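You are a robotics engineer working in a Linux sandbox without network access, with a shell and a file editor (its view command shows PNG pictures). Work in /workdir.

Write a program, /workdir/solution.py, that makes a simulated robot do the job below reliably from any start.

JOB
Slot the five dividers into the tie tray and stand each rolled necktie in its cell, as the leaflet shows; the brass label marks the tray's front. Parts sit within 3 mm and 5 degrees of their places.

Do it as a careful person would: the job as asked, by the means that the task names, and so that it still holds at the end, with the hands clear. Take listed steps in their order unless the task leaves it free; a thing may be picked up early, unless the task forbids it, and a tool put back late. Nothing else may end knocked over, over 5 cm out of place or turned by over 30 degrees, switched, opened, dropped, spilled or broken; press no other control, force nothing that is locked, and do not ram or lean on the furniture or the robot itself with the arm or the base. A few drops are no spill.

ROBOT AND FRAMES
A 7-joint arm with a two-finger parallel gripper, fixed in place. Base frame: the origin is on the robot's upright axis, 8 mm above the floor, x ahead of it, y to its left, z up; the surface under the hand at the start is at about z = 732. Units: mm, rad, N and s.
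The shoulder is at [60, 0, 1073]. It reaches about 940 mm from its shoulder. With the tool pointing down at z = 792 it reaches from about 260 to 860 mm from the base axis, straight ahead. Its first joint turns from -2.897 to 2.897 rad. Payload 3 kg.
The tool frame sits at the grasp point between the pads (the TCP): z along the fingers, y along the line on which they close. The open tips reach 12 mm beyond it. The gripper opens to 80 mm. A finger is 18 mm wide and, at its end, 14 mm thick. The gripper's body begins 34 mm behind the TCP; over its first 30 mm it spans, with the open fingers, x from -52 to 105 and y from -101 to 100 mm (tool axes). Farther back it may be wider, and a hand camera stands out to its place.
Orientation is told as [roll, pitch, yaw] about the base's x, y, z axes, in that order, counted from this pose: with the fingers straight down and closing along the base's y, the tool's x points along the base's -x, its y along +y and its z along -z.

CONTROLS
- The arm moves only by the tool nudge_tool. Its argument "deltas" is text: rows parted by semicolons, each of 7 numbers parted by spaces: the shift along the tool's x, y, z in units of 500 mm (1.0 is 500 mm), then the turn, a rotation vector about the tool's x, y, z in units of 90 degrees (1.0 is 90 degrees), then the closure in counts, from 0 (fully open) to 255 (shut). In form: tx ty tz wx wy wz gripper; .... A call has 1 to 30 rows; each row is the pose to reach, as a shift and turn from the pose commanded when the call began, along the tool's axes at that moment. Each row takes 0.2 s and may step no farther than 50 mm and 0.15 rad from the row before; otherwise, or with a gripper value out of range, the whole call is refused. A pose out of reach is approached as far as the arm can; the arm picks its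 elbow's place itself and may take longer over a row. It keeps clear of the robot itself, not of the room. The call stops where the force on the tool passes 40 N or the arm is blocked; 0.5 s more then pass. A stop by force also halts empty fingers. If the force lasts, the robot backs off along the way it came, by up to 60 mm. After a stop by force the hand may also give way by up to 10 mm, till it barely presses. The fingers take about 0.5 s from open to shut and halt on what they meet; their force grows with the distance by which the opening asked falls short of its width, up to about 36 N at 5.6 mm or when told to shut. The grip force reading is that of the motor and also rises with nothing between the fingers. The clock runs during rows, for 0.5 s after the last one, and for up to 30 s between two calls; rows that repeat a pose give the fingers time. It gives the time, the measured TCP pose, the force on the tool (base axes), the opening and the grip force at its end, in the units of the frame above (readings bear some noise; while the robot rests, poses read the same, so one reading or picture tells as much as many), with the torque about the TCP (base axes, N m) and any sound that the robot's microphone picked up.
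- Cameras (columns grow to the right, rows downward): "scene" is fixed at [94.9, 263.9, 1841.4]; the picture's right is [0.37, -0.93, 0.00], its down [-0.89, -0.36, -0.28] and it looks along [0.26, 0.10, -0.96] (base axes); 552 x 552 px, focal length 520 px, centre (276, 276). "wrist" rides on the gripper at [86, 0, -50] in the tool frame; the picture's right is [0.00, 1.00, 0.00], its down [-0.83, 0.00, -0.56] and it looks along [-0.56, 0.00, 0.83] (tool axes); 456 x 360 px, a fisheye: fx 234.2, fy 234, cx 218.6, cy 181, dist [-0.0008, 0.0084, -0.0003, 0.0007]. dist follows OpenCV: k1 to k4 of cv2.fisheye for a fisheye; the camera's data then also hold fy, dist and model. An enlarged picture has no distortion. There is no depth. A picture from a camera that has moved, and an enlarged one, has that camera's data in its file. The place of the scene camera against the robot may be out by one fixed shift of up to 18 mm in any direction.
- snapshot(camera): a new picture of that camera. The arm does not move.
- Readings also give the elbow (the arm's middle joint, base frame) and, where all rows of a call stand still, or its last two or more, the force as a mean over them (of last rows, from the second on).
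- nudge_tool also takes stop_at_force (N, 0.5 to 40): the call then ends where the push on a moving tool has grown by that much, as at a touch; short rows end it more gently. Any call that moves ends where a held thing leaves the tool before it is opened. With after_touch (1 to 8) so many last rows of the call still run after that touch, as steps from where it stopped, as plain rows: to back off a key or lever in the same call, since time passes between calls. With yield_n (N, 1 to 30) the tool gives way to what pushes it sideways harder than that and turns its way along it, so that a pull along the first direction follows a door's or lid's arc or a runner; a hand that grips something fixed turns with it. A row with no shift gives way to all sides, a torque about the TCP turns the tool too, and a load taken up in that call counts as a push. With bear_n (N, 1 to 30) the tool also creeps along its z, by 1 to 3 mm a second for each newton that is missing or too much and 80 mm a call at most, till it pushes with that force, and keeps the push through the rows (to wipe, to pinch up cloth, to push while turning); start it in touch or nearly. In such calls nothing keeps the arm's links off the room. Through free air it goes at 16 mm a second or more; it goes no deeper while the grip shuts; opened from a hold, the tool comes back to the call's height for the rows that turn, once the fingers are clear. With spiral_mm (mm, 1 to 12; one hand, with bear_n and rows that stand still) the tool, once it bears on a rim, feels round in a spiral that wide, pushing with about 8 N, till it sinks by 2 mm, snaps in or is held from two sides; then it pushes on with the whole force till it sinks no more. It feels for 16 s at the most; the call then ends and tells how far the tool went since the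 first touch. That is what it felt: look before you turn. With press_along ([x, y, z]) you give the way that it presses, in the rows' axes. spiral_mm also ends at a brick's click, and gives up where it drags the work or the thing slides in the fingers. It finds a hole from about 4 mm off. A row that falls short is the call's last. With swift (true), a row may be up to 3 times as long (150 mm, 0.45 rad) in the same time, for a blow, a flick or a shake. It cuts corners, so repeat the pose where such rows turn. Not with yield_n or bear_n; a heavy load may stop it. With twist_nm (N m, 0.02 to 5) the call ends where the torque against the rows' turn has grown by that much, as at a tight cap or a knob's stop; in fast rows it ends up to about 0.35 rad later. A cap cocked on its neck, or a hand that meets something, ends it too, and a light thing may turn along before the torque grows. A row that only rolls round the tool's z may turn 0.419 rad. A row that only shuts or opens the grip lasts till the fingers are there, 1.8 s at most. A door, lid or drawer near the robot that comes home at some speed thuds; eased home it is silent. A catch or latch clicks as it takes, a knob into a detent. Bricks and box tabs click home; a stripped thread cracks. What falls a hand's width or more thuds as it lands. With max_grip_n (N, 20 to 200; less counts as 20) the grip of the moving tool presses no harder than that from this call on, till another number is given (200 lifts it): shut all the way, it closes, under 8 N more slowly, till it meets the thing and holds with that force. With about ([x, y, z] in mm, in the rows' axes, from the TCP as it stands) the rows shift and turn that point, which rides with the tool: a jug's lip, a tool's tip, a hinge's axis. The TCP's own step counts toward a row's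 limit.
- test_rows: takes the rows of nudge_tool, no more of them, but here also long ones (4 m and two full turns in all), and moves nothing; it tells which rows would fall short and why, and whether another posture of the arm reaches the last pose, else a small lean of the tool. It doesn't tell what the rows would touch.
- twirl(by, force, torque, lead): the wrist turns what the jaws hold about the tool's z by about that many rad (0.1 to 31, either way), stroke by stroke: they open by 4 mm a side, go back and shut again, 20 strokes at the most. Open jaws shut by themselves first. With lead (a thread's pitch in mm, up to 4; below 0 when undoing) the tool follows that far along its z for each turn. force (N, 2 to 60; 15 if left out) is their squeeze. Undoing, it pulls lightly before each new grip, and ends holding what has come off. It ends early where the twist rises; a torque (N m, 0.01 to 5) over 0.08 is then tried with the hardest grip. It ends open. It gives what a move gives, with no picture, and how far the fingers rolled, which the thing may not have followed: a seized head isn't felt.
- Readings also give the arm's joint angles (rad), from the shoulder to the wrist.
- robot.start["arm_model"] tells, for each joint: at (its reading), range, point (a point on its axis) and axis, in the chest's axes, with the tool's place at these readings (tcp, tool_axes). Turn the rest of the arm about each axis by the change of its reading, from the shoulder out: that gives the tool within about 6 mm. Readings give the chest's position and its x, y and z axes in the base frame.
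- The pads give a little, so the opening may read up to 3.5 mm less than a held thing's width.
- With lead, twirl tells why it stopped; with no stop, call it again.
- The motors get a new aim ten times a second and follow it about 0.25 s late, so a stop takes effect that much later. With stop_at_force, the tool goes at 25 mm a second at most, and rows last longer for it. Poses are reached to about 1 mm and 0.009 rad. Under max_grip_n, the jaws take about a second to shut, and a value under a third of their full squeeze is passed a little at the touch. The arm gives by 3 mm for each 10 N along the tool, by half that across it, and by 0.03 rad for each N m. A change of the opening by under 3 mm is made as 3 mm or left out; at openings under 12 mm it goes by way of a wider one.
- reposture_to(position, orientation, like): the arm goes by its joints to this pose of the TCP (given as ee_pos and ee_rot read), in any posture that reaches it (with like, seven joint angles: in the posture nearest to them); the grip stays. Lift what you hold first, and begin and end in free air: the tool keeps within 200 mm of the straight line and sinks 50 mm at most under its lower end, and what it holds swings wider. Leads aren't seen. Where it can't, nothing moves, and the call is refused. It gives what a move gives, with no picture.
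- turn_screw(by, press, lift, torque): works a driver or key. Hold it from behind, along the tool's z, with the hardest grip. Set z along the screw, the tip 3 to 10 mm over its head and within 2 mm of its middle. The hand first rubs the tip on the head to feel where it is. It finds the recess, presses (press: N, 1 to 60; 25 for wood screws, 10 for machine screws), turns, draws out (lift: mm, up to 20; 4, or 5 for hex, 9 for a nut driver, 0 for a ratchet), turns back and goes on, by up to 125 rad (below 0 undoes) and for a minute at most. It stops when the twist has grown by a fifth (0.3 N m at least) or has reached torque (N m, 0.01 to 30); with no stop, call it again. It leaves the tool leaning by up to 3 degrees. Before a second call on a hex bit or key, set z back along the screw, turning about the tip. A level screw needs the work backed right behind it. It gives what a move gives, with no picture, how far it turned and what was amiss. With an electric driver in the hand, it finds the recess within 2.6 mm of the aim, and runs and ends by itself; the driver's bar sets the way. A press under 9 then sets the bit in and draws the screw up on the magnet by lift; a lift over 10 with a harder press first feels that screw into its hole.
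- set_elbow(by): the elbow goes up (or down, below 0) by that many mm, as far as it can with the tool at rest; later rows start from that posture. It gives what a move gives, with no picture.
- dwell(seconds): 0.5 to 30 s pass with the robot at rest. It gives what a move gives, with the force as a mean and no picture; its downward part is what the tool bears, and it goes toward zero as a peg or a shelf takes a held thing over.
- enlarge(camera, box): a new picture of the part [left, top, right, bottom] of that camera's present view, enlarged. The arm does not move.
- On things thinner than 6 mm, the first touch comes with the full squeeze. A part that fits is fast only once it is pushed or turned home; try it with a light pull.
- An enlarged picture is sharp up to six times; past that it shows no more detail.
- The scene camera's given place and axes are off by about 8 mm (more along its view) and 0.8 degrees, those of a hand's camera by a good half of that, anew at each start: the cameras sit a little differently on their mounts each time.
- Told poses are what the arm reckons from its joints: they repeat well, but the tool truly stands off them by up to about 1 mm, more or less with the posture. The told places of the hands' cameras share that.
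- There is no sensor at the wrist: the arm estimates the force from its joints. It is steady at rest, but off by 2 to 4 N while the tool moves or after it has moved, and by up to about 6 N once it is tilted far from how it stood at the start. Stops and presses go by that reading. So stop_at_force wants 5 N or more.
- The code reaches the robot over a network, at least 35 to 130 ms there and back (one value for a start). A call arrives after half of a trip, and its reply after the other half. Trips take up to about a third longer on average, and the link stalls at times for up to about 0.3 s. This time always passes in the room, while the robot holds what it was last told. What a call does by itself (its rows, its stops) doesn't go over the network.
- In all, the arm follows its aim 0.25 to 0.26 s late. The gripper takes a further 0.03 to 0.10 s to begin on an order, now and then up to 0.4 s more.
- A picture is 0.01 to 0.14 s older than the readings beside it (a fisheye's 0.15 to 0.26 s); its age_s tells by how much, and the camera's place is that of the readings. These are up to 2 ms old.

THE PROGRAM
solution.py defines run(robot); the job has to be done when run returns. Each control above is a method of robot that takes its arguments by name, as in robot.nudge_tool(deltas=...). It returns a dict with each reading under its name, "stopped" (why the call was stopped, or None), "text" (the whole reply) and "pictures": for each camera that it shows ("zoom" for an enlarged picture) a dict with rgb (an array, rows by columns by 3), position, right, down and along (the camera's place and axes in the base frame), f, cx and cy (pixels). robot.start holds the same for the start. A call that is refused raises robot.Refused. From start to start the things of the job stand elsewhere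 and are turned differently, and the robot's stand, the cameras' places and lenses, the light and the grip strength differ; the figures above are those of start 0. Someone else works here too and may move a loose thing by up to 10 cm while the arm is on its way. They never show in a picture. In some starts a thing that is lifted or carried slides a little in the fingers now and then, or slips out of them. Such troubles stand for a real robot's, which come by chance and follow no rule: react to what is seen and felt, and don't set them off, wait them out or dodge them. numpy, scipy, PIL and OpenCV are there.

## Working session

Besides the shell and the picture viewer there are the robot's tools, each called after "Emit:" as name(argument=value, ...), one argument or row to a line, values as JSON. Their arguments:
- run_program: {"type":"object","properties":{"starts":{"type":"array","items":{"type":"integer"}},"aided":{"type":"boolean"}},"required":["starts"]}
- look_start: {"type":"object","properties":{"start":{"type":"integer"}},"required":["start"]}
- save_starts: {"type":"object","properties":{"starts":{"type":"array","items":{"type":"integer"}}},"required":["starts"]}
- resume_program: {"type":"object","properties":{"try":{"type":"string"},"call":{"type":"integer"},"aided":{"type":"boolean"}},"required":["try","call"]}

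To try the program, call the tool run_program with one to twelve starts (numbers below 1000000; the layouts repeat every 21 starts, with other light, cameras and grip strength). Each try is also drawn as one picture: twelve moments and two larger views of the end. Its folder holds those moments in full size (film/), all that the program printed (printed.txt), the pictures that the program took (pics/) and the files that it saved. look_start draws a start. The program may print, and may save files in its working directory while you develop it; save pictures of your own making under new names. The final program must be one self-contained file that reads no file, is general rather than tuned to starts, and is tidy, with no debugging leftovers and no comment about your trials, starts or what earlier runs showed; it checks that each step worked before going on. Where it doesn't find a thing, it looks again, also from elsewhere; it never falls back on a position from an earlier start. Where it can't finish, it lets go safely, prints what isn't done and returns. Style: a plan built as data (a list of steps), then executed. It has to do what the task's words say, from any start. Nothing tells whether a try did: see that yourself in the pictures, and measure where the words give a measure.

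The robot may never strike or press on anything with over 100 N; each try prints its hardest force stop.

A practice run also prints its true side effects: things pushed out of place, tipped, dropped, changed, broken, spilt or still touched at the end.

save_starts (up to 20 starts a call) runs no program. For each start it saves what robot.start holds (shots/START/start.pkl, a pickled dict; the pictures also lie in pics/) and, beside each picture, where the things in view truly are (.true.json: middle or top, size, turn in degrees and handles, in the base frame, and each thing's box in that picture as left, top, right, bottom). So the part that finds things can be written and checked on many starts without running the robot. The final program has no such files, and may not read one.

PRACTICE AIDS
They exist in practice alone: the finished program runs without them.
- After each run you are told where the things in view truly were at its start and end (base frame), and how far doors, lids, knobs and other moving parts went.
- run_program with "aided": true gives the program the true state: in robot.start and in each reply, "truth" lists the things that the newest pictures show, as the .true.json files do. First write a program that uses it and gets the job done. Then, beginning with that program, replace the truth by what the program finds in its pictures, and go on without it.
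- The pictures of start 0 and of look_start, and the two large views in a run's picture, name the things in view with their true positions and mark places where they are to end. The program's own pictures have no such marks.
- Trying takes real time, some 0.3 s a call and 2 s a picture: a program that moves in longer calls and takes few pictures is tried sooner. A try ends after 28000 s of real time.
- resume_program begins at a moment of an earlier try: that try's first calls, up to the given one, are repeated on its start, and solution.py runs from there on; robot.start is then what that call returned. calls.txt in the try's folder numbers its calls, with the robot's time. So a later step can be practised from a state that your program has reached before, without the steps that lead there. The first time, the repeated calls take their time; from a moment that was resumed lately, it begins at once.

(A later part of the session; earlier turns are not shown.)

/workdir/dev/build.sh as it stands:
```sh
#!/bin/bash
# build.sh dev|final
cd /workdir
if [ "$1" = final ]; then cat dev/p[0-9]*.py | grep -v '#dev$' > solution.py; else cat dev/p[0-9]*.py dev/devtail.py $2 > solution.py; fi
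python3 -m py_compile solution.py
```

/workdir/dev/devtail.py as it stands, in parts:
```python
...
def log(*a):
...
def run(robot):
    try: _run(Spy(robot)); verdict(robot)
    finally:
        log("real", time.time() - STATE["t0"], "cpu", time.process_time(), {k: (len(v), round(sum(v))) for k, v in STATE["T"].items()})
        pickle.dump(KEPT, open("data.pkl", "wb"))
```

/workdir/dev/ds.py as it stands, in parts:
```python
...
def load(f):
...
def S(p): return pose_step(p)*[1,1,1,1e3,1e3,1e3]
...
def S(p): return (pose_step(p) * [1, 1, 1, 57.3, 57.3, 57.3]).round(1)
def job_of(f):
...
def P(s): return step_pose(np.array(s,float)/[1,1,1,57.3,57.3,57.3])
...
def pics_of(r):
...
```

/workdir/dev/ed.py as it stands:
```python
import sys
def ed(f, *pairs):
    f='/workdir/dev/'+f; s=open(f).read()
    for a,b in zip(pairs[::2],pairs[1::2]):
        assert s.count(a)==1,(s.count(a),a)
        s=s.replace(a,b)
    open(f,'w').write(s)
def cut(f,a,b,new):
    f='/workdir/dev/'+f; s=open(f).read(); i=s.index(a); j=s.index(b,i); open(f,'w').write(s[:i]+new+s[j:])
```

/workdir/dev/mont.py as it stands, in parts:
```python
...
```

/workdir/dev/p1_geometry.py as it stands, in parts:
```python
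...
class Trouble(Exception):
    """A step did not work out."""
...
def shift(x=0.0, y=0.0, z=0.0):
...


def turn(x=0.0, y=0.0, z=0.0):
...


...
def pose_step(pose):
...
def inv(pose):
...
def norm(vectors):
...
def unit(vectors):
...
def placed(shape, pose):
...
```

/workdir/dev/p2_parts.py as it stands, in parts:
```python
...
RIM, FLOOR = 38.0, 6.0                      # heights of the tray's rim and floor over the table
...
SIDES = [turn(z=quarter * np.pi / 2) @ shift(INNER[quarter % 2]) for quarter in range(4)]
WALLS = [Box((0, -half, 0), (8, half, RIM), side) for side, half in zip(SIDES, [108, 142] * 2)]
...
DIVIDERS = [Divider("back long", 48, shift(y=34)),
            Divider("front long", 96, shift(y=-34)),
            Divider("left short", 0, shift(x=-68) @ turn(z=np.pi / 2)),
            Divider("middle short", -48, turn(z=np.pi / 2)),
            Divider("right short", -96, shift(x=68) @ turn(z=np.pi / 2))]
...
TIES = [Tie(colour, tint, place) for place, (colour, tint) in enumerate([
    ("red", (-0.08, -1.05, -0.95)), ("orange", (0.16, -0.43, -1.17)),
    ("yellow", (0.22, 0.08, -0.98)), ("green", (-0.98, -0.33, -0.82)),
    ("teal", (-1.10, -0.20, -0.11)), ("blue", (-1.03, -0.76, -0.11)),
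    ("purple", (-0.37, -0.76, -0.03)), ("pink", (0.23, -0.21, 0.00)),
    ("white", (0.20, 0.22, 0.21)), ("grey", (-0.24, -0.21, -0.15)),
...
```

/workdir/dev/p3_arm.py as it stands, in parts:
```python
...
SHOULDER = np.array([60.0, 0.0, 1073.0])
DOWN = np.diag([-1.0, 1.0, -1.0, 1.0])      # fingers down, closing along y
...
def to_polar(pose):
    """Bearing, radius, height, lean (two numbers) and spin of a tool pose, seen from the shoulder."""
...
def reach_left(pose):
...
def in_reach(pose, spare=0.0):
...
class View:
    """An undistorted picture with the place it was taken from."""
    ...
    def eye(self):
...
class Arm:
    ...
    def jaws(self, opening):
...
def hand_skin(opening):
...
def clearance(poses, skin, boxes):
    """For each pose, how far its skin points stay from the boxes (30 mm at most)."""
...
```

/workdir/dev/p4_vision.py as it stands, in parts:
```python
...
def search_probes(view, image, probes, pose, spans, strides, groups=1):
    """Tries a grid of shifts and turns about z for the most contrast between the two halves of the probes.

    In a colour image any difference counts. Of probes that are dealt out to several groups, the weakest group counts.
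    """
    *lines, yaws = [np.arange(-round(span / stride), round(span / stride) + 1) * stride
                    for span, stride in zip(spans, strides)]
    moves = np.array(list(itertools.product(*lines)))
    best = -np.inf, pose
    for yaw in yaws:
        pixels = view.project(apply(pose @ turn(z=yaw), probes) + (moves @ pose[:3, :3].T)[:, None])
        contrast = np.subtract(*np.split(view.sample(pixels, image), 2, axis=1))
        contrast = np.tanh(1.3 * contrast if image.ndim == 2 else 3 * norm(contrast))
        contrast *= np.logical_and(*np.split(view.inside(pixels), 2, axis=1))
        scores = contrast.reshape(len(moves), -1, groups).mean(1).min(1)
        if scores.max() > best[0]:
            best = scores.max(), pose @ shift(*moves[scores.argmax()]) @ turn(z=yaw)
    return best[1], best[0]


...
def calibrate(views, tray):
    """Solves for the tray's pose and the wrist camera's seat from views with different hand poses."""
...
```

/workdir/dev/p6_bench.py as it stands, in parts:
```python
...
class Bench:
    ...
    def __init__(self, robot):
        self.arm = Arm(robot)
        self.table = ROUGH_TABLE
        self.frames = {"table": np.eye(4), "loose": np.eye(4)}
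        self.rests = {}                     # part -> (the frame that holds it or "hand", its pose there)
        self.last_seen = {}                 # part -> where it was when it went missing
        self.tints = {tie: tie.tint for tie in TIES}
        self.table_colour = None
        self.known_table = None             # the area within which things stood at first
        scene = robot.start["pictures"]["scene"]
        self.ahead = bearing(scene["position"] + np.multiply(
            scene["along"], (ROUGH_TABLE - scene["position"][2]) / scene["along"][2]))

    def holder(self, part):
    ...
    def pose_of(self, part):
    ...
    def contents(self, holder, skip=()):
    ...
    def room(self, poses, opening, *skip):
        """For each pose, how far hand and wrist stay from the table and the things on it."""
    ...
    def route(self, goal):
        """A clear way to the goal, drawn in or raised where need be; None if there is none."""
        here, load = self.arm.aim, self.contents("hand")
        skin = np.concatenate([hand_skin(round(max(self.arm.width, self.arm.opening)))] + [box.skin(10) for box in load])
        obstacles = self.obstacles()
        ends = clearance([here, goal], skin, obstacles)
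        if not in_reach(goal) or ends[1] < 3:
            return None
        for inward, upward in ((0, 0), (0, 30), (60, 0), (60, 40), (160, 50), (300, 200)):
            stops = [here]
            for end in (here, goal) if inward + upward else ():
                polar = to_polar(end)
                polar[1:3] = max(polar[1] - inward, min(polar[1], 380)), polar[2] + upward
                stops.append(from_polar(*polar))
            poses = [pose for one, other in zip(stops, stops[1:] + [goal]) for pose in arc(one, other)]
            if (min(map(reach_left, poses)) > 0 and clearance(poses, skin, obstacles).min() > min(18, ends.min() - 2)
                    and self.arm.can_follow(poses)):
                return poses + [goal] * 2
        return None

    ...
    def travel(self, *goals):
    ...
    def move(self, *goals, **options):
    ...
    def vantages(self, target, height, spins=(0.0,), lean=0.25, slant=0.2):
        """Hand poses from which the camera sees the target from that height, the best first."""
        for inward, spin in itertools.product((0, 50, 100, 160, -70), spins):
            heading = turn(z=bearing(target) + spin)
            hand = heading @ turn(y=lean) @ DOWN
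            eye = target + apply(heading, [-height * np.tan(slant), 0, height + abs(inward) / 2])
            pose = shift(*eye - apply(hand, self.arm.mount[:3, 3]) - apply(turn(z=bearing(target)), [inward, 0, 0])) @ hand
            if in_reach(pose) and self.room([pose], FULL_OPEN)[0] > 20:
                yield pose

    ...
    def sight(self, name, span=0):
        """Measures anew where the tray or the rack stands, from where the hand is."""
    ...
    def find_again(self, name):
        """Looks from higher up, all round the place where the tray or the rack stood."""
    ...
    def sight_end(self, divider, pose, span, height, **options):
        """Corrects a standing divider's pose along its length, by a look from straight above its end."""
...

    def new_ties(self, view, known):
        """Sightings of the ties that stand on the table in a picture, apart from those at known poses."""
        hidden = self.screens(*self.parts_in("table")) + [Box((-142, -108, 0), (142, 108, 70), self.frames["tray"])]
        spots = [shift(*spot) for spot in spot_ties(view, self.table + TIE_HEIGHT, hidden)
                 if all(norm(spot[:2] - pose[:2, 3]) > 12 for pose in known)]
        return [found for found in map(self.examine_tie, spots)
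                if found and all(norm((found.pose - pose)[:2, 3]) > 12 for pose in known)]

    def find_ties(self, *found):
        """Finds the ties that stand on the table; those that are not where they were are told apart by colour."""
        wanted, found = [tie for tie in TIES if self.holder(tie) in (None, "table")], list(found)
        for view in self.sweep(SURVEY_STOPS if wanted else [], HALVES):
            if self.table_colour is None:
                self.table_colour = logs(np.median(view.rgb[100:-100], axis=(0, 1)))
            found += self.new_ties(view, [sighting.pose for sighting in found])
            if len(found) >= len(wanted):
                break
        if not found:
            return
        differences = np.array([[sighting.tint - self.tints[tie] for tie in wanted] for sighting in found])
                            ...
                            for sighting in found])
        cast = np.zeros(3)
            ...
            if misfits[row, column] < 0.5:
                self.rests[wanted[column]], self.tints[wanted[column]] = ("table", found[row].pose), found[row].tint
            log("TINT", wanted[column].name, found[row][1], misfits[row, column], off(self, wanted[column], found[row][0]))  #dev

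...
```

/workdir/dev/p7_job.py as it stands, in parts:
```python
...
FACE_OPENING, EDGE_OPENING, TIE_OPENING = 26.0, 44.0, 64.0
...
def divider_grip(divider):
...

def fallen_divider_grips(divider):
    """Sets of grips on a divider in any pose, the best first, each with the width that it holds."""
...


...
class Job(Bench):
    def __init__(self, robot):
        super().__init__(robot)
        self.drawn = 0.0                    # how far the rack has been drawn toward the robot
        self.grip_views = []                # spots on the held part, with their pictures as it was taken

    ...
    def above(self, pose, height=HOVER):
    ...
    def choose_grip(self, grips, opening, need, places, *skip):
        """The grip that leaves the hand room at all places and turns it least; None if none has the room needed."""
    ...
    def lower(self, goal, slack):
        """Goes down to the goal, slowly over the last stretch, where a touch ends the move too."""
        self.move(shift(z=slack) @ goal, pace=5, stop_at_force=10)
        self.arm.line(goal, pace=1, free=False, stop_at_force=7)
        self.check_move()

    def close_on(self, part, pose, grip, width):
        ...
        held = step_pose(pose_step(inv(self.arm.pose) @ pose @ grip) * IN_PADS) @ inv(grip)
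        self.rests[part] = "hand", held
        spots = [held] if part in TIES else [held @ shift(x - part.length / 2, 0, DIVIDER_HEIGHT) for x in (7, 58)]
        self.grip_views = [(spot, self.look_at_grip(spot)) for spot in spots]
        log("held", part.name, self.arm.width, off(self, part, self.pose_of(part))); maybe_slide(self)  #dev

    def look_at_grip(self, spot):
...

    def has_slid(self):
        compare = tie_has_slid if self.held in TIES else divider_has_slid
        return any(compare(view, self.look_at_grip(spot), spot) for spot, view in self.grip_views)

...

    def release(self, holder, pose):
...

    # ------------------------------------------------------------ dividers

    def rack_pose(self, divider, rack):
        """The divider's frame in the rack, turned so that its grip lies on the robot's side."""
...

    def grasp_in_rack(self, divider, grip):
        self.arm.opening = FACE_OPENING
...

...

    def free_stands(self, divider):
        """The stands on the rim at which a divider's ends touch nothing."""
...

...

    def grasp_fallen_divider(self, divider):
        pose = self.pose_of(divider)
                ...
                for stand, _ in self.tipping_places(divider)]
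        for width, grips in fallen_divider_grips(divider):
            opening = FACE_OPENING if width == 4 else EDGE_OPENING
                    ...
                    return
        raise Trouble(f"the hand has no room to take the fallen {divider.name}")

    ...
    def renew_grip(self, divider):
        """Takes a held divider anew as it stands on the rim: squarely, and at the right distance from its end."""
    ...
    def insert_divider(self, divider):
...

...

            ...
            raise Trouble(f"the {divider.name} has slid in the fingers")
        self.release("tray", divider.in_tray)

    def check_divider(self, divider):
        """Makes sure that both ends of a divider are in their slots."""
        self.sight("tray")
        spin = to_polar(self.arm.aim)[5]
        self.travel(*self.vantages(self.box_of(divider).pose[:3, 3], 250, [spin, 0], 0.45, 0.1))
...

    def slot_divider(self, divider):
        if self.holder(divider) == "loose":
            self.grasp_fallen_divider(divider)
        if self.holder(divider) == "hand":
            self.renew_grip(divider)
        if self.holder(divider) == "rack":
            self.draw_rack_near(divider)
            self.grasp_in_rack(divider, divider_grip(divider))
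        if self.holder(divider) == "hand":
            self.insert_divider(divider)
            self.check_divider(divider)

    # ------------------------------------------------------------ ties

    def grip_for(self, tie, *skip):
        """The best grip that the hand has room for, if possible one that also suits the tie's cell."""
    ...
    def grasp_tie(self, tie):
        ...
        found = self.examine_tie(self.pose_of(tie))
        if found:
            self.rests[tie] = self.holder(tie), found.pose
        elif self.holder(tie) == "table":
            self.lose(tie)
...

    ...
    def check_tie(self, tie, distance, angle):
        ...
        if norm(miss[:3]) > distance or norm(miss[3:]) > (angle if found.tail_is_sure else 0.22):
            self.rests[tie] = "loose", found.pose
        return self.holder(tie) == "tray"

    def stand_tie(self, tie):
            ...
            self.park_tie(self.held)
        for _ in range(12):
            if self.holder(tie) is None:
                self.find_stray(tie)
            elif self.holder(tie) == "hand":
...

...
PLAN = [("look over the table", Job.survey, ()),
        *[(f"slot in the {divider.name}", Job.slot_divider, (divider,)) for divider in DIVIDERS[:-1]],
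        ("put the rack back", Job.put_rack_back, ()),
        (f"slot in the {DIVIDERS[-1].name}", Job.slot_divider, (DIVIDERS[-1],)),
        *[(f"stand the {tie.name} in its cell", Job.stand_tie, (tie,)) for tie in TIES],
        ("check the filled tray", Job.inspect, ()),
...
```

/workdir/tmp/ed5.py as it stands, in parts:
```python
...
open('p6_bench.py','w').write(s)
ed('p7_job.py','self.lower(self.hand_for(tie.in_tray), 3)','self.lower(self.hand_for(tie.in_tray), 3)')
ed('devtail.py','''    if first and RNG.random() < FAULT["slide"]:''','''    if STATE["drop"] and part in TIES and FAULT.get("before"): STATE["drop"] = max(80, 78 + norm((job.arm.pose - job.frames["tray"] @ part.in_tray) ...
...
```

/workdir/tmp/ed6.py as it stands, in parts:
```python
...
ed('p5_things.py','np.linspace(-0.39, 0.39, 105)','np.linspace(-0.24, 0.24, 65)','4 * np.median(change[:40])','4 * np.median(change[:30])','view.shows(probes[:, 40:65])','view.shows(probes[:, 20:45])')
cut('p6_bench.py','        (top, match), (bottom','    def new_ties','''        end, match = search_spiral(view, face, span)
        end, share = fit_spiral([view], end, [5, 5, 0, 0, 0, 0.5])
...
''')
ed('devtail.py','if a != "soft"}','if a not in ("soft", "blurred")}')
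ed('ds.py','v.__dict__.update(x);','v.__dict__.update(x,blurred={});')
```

```bash
cd /workdir; cat > tmp/reach.py <<'E'
exec(open('/workdir/dev/ds.py').read())
import json
out=[]
for d in sorted(glob.glob('shots/*')):
    T={}
    for f in glob.glob(d+'/pics/*.true.json'):
        j=json.load(open(f)); j=j if isinstance(j,list) else j.get('things',j)
        for t in j: T[tuple(t['centre'])]=t
    T=list(T.values()); tr=[t for t in T if 'tray' in t['name']]
    if not tr: continue
    t=tr[0]; tray=shift(*t['centre'])@turn(z=np.radians(t['yaw']))@shift(0,1,-19)
    cells=[tray@p.in_tray@shift(z=-12)@DOWN for p in TIES]
    dv=[norm(np.array(t['centre'][:2])-SHOULDER[:2]) for t in T if 'divider' in t['name']]
    ti=[norm(np.array(t['centre'][:2])-SHOULDER[:2]) for t in T if 'neck' in t['name']]
    out.append((int(d[6:]),min(map(reach_left,cells)),min(to_polar(c)[1] for c in cells),max(dv+[0]),max(ti+[0]),min(ti+[999])))
out=np.array(out); print(len(out))
for c,s in ((1,1),(2,1),(3,-1),(4,-1),(5,1)): print(c,[(int(r[0]),int(r[c])) for r in out[np.argsort(s*out[:,c])[:7]]])
E
python3 tmp/reach.py; sed -n '/^def calibrate/,$p' dev/p4_vision.py; cat > tmp/t39.py <<'E'
exec(open('/workdir/dev/ds.py').read())
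import json,resource
from PIL import Image
pics=pics_of('runs/029_start315'); views=[]
for c in sorted(pics)[-6:]:
    p=json.load(open(pics[c]+'.json')); p['rgb']=np.array(Image.open(pics[c]+'.png'))[...,:3]; views.append(View(p,np.eye(4)))
t=time.time(); r=calibrate(views,P([452.4,371.6,738.3,0,0,-54.6])); print(S(r[0]),S(r[1]),r[2],time.time()-t,resource.getrusage(0).ru_maxrss)
E
python3 tmp/t39.py; free -m; cat /sys/fs/cgroup/memory.max /sys/fs/cgroup/memory.events 2>/dev/null
```

```text
85
1 [(11, 14), (242, 14), (200, 14), (221, 15), (22, 38), (253, 39), (211, 40)]
2 [(205, 356), (226, 356), (214, 429), (235, 429), (256, 429), (4, 429), (238, 438)]
3 [(241, 910), (220, 903), (8, 873), (218, 873), (239, 873), (20, 871), (230, 871)]
4 [(245, 914), (224, 914), (203, 897), (14, 897), (219, 896), (240, 896), (9, 896)]
5 [(237, 301), (205, 319), (226, 319), (217, 330), (7, 330), (259, 330), (10, 338)]
def calibrate(views, tray):
    """Solves for the tray's pose and the wrist camera's seat from views with different hand poses."""
    correction = np.eye(4)
    arm_error = np.diag(1 / np.repeat([0.3, 0.0007], 3) ** 2)
    prior = np.diag(1 / np.array([50, 50, 50, 1e-6, 1e-6, 1, 4, 4, 4, 0.01, 0.01, 0.01]) ** 2)
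    seen, rim = [], [box.top() for box in WALLS + RIBS]
    for view in views:
        pose, _ = search_outline(view, rim, tray, (18, 18, 21, 0.03), (2, 2, 3, 0.015), None)
        pose, share = fit_outline([view], rim, pose, [10, 10, 10, 0.02, 0.02, 0.05], None)
        if share > 0.75:
            points, out, offset, noise = measure_outline(view, placed(rim, pose), (), 1.2, None, 4.0)
            slope = (leverage(view.pose, points, out) / noise[:, None])[np.abs(offset) < 1]
            seen.append((view.told, inv(pose) @ view.pose, inv(inv(slope.T @ slope / 9) + inv(arm_error))))
    if len(seen) < 4:
        raise Trouble("the tray was not seen well enough to calibrate the wrist camera")
    for _ in range(8):
        normal, pull = prior.copy(), -prior @ np.r_[np.zeros(6), pose_step(correction)]
        misfits = []
        for told, camera, weight in seen:
            def miss(step):
                return pose_step(inv(told @ correction @ step_pose(step[6:])) @ tray @ step_pose(step[:6]) @ camera)
            error = miss(np.zeros(12))
            slope = np.column_stack([(miss(1e-5 * axis) - error) / 1e-5 for axis in np.eye(12)])
            normal += slope.T @ weight @ slope
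            pull -= slope.T @ weight @ error
            misfits.append(np.sqrt(error @ weight @ error / 6))
        step = np.linalg.solve(normal, pull)
        tray, correction = tray @ step_pose(step[:6]), correction @ step_pose(step[6:])
    return tray, correction, max(misfits)


[450.2 372.  743.2   0.   -0.  -54.6] [ 0.  -0.8 -4.2 -0.2  0.1  0. ] 0.8228035287010206 5.936793804168701 541120
               total        used        free      shared  buff/cache   available
Mem:            3984         539        2774          13         923        3444
Swap:              0           0           0
```

```bash
cd /workdir; for s in 328 331; do awk '/check the filled/{f=1} f' runs/029_start$s/log.txt | grep -B1 -A0 -E "held" | grep held | sed -E 's/ +/ /g' | head -4;  awk '/check the filled/{f=1} f' runs/029_start$s/log.txt | grep SEAT | sed -E 's/\[ +/[/g; s/ +\]/]/; s/ +/ /g' | awk '{y=$8+0; if (y*y>10) print}' | head -5; done; echo; grep -B3 "no clear" runs/029_start331/log.txt | cut -c1-420; echo; for s in 330 324; do grep -E "slid\? .* |held back|TROUBLE|!!" runs/029_start$s/log.txt | sed -E 's/ +/ /g' | cut -c1-130 | awk '/held front/{f=1} /green/{f=0} !f' | head -13; done
```

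```text
[537] held red tie 49.9 ERR[-0.6 -0.4 -0.6] 5.1 tilt 0
[571] held red tie 49.9 ERR[-0.2 -1. -0.6] 5.2 tilt 0
[703] held red tie 49.9 ERR[-0.5 -0.8 -0.6] 4.9 tilt 0
[737] held red tie 49.9 ERR[-0.2 -0.9 -0.6] 4.6 tilt 0
[518] SEAT [1.3 -0.5 0. -0. -0. -3.9] True
[552] SEAT [0.1 0.8 0. -0. -0. -6.2] True
[586] SEAT [-0.3 0.6 0. -0. -0. -6.2] True
[718] SEAT [0.3 1.1 0. 0. -0. -5.8] True
[752] SEAT [0.2 0.3 0. -0. -0. -6.] True
[528] held blue tie 50.0 ERR[-0.2 -0.1 0.3] 6.7 tilt 0
[562] held blue tie 50.0 ERR[-0.3 -0.7 0.3] 7.9 tilt 0
[694] held blue tie 50.0 ERR[-0.5 -0.9 0.3] 8.5 tilt 0
[730] held blue tie 50.0 ERR[ 0.1 -0.8 0.3] -1.1 tilt 0
[514] SEAT [-1.3 0.7 0. 0. 0. -9.8] True
[548] SEAT [0.2 0.9 0. 0. -0. -6.7] True
[573] SEAT [-0. 0.4 -0. 0. 0. -8.3] False
[582] SEAT [-0.5 1.4 0. 0. 0. -7.7] True
[715] SEAT [-1.2 1.4 0. 0. 0. -8.2] True

[449] == stand the grey tie in its cell
[449] style (0, 0, 12) 2
[449] style (0, 0, 12) 2
[449] TROUBLE there is no clear way for the hand

[67] held back long divider 3.9 ERR[-0.9 0.2 0.3] -0.2 tilt 0
[72] slid? 0.5 0.86
[73] slid? 0.0 0.96
[79] slid? 3.5 0.94
[79] TROUBLE the back long divider has slid in the fingers
[136] held back long divider 3.9 ERR[-0.3 -0.5 0.3] 0.2 tilt 0
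[141] slid? -0.5 0.79
[142] slid? 0.0 0.96
[148] slid? 6.0 0.71
[148] TROUBLE the back long divider has slid in the fingers
[203] held back long divider 3.9 ERR[-0.1 0.2 0.3] -0.4 tilt 0
[208] slid? -0.5 0.77
[209] slid? 0.0 0.95
[66] held back long divider 4.1 ERR[ 0. -0.5 0.2] -0.2 tilt 0
[72] slid? 0.5 0.85
[73] slid? 0.0 0.96
[79] slid? 5.5 0.85
[79] TROUBLE the back long divider has slid in the fingers
[144] held back long divider 4.1 ERR[-0.8 -0.6 0.2] -0.2 tilt 0
[149] slid? 0.5 0.86
[150] slid? 0.0 0.95
[156] slid? -0.5 0.89
[157] slid? 0.0 0.97
[183] slid? 0.5 0.84
[184] slid? 0.0 0.97
[190] slid? 0.0 0.87
```

```bash
cd /workdir; cat > tmp/t40.py <<'E'
exec(open('/workdir/dev/ds.py').read())
from PIL import Image
ims=[]
for r,cs in (('029_start330',(79,148)),('029_start324',(79,))):
    p=pics_of('runs/'+r)
    for c in cs: ims.append(cv2.resize(np.array(Image.open(p[c]+'.png'))[...,:3],(400,400)))
p=pics_of('runs/029_start324'); ims.append(cv2.resize(np.array(Image.open(p[156]+'.png'))[...,:3],(400,400)))
Image.fromarray(np.hstack(ims)).save('tmp/a.png')
job=job_of(sorted(glob.glob('runs/029_start331/state4*'))[0]); t=TIES[9]
g=job.grip_for(t); goal=job.above(job.pose_of(t)@g,120); print(to_polar(job.arm.aim),to_polar(goal),in_reach(goal),job.room([goal,job.pose_of(t)@g],64),job.room([goal],64,'leaflet'))
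E
python3 tmp/t40.py; for s in 330 324; do grep -E "^\[(6[0-9]|7[0-9]|13[0-9]|14[0-9])\] (sight tray|end)" runs/029_start$s/log.txt | sed -E 's/ +/ /g'; done
```

```text
style (0, 0, 12) 2
[  0.52 386.68 873.34   0.    -0.     0.01] [ -0.23 780.72 858.32   0.    -0.     1.7 ] True [2.82 2.32] [30.]
[61] end 0.61 [ 0.3 1. 0. 0. -0. 0. ] ERR[-0.7 0.4 0.3] -0.3 tilt 0
[71] sight tray 0.93 0.99 [ 0.5 0.1 -0. -0. 0. -0. ] ERR[-0.5 -0.4 0.3] -0.1 tilt 0
[131] end 0.49 [ 0. 0.5 0. 0. -0. -0. ] ERR[-0.3 -0.6 0.3] 0.1 tilt 0
[140] sight tray 0.93 0.99 [ 0.7 -0.4 0. -0. -0. 0.5] ERR[-0.1 -0.4 0.3] 0.6 tilt 0
[60] end 0.55 [-0.2 -0.5 0. 0. -0. -0. ] ERR[-0.3 -0.7 0.2] 0.1 tilt 0
[71] sight tray 0.88 0.98 [ 0.6 -0.7 0. -0. -0. 0.5] ERR[-0.2 -1.6 0.2] 0.3 tilt 0
[130] sight tray 0.92 0.88 [-0. -0.3 -0. -0. 0. -0. ] ERR[-0.8 -0.3 0.2] -0.2 tilt 0
[135] end 0.51 [ 2. -0. 0. 0. -0. -0.] ERR[-0.6 -0.8 0.2] -0.2 tilt 1
[137] end 0.57 [ 0.7 0.2 0. 0. -0. -0. ] ERR[-0. -0.3 0.2] -0.2 tilt 1
[139] end 0.58 [ 0. 0.2 -0. 0. -0. -0. ] ERR[-1. -0.3 0.2] -0.2 tilt 0
[148] sight tray 0.9 0.98 [ 0.4 -0.1 0. -0. -0. -0.1] ERR[-0.7 -0.6 0.2] -0.2 tilt 0
```

View /workdir/tmp/a.png

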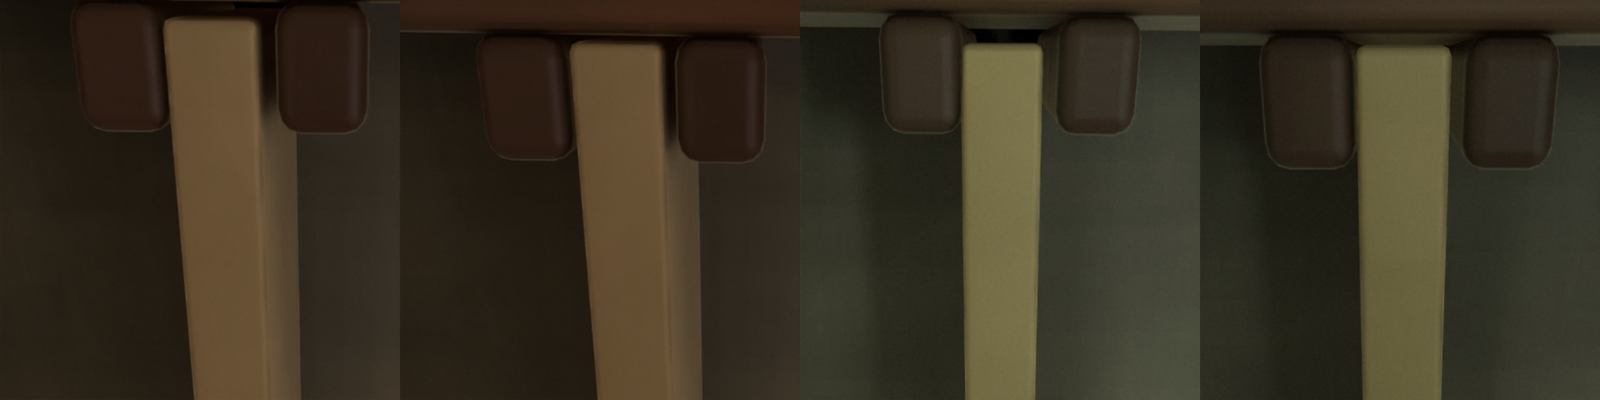

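```bash
cd /workdir; cp dev/p7_job.py tmp/p7_with_rack_drag.py; python3 - <<'E'
import sys; sys.path.insert(0,'dev')
from ed import ed,cut
cut('p7_job.py','    def rack_pose','    def free_stands','''    def grasp_in_rack(self, divider):
        """Takes a divider by the end that is toward the robot; one that is too far off for that counts as loose."""
        grip = divider_grip(divider)
        ways = [way for way in (np.eye(4), turn(z=np.pi)) if in_reach(self.pose_of(divider) @ way @ grip, 0.2)]
        if not ways:
            self.travel(*self.vantages(self.frames["rack"][:3, 3], 250))
            self.sight("rack")
            self.rests[divider] = "loose", self.pose_of(divider)
            return
        way = max(ways, key=lambda way: reach_left(self.pose_of(divider) @ way @ grip))
        self.arm.opening = FACE_OPENING
        self.travel(self.above(self.pose_of(divider) @ way @ grip))
        self.sight("rack")
        pose = self.sight_end(divider, self.pose_of(divider) @ way, 10, 45)
        self.move(shift(z=28) @ pose @ grip)
        self.move(pose @ grip, pace=5, stop_at_force=10)
        self.close_on(divider, pose, grip, 4)

''')
cut('p7_job.py','    def grasp_in_rack','    def free_stands','''    def grasp_in_rack(self, divider):
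        """Takes a divider near the end that is toward the robot; one too far off for that is fetched with any grip."""
        grip = divider_grip(divider)
        ways = [way for way in (np.eye(4), turn(z=np.pi)) if in_reach(self.pose_of(divider) @ way @ grip, 0.2)]
        way = max(ways, key=lambda way: reach_left(self.pose_of(divider) @ way @ grip), default=None)
        if way is None or reach_left(self.pose_of(divider) @ way @ grip) < 7:
            self.travel(*self.vantages(self.frames["rack"][:3, 3], 250))
            self.sight("rack")
            self.grasp_anyhow(divider)
            self.renew_grip(divider)
            return
        self.arm.opening = FACE_OPENING
        self.travel(self.above(self.pose_of(divider) @ way @ grip))
        self.sight("rack")
        pose = self.sight_end(divider, self.pose_of(divider) @ way, 10, 45)
        self.move(shift(z=28) @ pose @ grip)
        self.move(pose @ grip, pace=5, stop_at_force=10)
        self.close_on(divider, pose, grip, 4)

''')
cut('p7_job.py','    def slot_divider','    # ------------------------------------------------------------ ties','''    def slot_divider(self, divider):
        self.draw_tray_near()
        if self.holder(divider) == "loose":
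            self.grasp_anyhow(divider)
        if self.holder(divider) == "hand":
            self.renew_grip(divider)
        if self.holder(divider) == "rack":
            self.grasp_in_rack(divider)
        if self.holder(divider) == "hand":
            self.insert_divider(divider)
        self.check_divider(divider)

''')
ed('p7_job.py','def grasp_fallen_divider(self, divider):','def grasp_anyhow(self, divider):',
'take the fallen {divider.name}','take the {divider.name}',
'def fallen_divider_grips','def any_divider_grips','in fallen_divider_grips(divider)','in any_divider_grips(divider)',
'''        self.drawn = 0.0                    # how far the rack has been drawn toward the robot
''','',
'''        *[(f"slot in the {divider.name}", Job.slot_divider, (divider,)) for divider in DIVIDERS[:-1]],
        ("put the rack back", Job.put_rack_back, ()),
        (f"slot in the {DIVIDERS[-1].name}", Job.slot_divider, (DIVIDERS[-1],)),
''','''        *[(f"slot in the {divider.name}", Job.slot_divider, (divider,)) for divider in DIVIDERS],
''',
'''    # ------------------------------------------------------------ dividers
''','''    def draw_tray_near(self):
        """While an empty cell is out of reach, hooks the shut fingers into another one and draws the tray nearer."""
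        cells = [tie.in_tray @ shift(z=-12) @ DOWN for tie in TIES if self.holder(tie) != "tray"]
        hooks = [side @ shift(-17, along, RIM + 2) @ turn(z=flip) @ DOWN
                 for side, marks in zip(SIDES, [(-68, 0, 68), (-102, -34, 34, 102)] * 2) for along in marks for flip in (0, np.pi)]
        while not self.held and any(reach_left(self.frames["tray"] @ cell) < 5 for cell in cells):
            pass

    # ------------------------------------------------------------ dividers
''',
'''    def has_slid(self):
        compare = tie_has_slid if self.held in TIES else divider_has_slid
        return any(compare(view, self.look_at_grip(spot), spot) for spot, view in self.grip_views)''',
'''    def has_slid(self, spots=2):
        compare = tie_has_slid if self.held in TIES else divider_has_slid
        return any(compare(view, self.look_at_grip(spot), spot) for spot, view in self.grip_views[:spots])''',
'for x in (7, 58)]','for x in (58, 7)]',
'''stop_at_force=10)
        if self.has_slid():''','''stop_at_force=10)
        if self.has_slid(spots=1):''',
'''        if found:
            self.rests[tie] = self.holder(tie), found.pose
''','''        if found:
            self.note_tie(tie, self.holder(tie), found)
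''',
'''            self.rests[tie] = "loose", found.pose
''','''            self.note_tie(tie, "loose", found)
''',
'''        self.rests[part] = "hand", held
''','''        self.rests[part] = "hand", held
        self.sure_tails.discard(part)
''',
'''        """Makes sure that both ends of a divider are in their slots."""
        self.sight("tray")
''','''        """Makes sure that both ends of a divider are in their slots."""
''','''        self.release("tray", divider.in_tray)
''','''        self.release("tray", divider.in_tray)
        self.sight("tray")
''')
cut('p7_job.py','    def draw_tray_near','    # ------------------------------------------------------------ dividers','''    def draw_tray_near(self):
        """While an empty cell is out of reach, hooks the shut fingers behind a wall or divider and draws the tray nearer."""
        for _ in range(8):
            tray = self.frames["tray"]
            cells = [tray @ tie.in_tray @ shift(z=-12) @ DOWN for tie in TIES if self.holder(tie) != "tray"]
            if self.held or all(reach_left(cell) > 5 for cell in cells):
                return
            pull = shift(*16 * unit(SHOULDER[:2] - tray[:2, 3]))
            hooks = [shift(x, y, RIM + 2) @ turn(z=flip) @ DOWN
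                     for x in range(-119, 120, 17) for y in range(-85, 86, 17) for flip in np.arange(4) * np.pi / 2]
            catches = clearance(pull @ tray @ hooks, hand_skin(0), placed(WALLS + self.contents("tray", TIES), tray)) < -1
            hook = self.choose_grip(list(itertools.compress(hooks, catches)), 0, 3, [tray])
            if hook is None:
                break
            log("draw tray", S(hook), min(map(reach_left, cells)))  #dev
            self.arm.jaws(0)
            self.travel(self.above(tray @ hook))
            self.move(tray @ hook, pull @ pull @ tray @ hook, pace=5, stop_at_force=15)
            self.move(self.above(self.arm.aim), pace=15)
            self.find_again("tray")
        raise Trouble("the tray cannot be drawn within reach")

''')
ed('p7_job.py','''        for _ in range(12):
            if self.holder(tie) is None:''','''        for _ in range(12):
            self.draw_tray_near()
            if self.holder(tie) is None:''')
ed('p6_bench.py','ends[1] < 3:','ends[1] < 0.5:','(0, 50, 100, 160, -70)','(0, 50, 100, 160, -70, 240)',
'''        self.table_colour = None
''','''        self.sure_tails = set()             # the ties whose turn is known from the tail's better side
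        self.table_colour = None
''',
'''    def new_ties(''','''    def note_tie(self, tie, holder, found):
        """Takes over a sighting; where the tie has not moved, a sure look at its tail outweighs a doubtful one."""
        pose = found.pose
        if found.tail_is_sure:
            self.sure_tails.add(tie)
        elif tie in self.sure_tails and tie in self.rests:
            change = pose_step(inv(pose) @ self.pose_of(tie))
            pose = pose @ turn(z=change[5] * (norm(change[:3]) < 4 and abs(change[5]) < 0.3))
        self.rests[tie] = holder, pose

    def new_ties(''',
'''                self.rests[wanted[column]], self.tints[wanted[column]] = ("table", found[row].pose), found[row].tint
''','''                self.note_tie(wanted[column], "table", found[row])
                self.tints[wanted[column]] = found[row].tint
''')
ed('p4_vision.py','''    moves = np.array(list(itertools.product(*lines)))
    best = -np.inf, pose
    for yaw in yaws:
''','''    grid = np.array(list(itertools.product(*lines)))
    best = -np.inf, pose
    for yaw, moves in itertools.product(yaws, np.array_split(grid, len(grid) // 300 + 1)):
''')
ed('devtail.py','"cpu", time.process_time(),','"cpu", time.process_time(), "MB", __import__("resource").getrusage(0).ru_maxrss // 1000,')
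E
python3 tmp/t39.py; grep -h "TINT" runs/029*/log.txt | grep ERR | sed -E 's/.*\] (-?[0-9.]+) tilt.*/\1/' | sort -n | awk '{a[NR]=$1} END{print a[1],a[2],a[int(NR*.1)],a[int(NR*.5)],a[int(NR*.9)],a[NR-1],a[NR],NR}'
cat > tmp/t41.py <<'E'
exec(open('/workdir/dev/ds.py').read())
for f in (sorted(glob.glob('runs/029_start331/state4*'))[0],'runs/029_start324/state'+min((x.split('state')[1] for x in glob.glob('runs/029_start324/state*')),key=len)):
    job=job_of(f); job.rests={k:v for k,v in job.rests.items() if v[0]=='tray'}; del job.frames['leaflet']; job.frames['rack']=shift(-3000)
    t=job.frames['tray']; u=unit(t[:2,3]-SHOULDER[:2]); t[:2,3]=SHOULDER[:2]+760*u
    job.arm.jaws=lambda o: 1/0
    t0=time.time()
    try: job.draw_tray_near()
    except ZeroDivisionError: print(time.time()-t0)
E
python3 tmp/t41.py
```

```text
[450.2 372.  743.2   0.   -0.  -54.6] [ 0.  -0.8 -4.2 -0.2  0.1  0. ] 0.8228035287010206 5.437453031539917 161888
-4.2 -4.0 -1.2 0.0 1.6 3.2 4.5 193
draw tray [   0.   -85.    40.   127.3 -127.3   -0. ] -34.246361551786094
0.09301304817199707
```

```bash
cd /workdir; dev/build.sh dev; sed -i 's/reach_left(cell) > 5 /reach_left(cell) > 45 /' solution.py
```

```text
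(no output)
```

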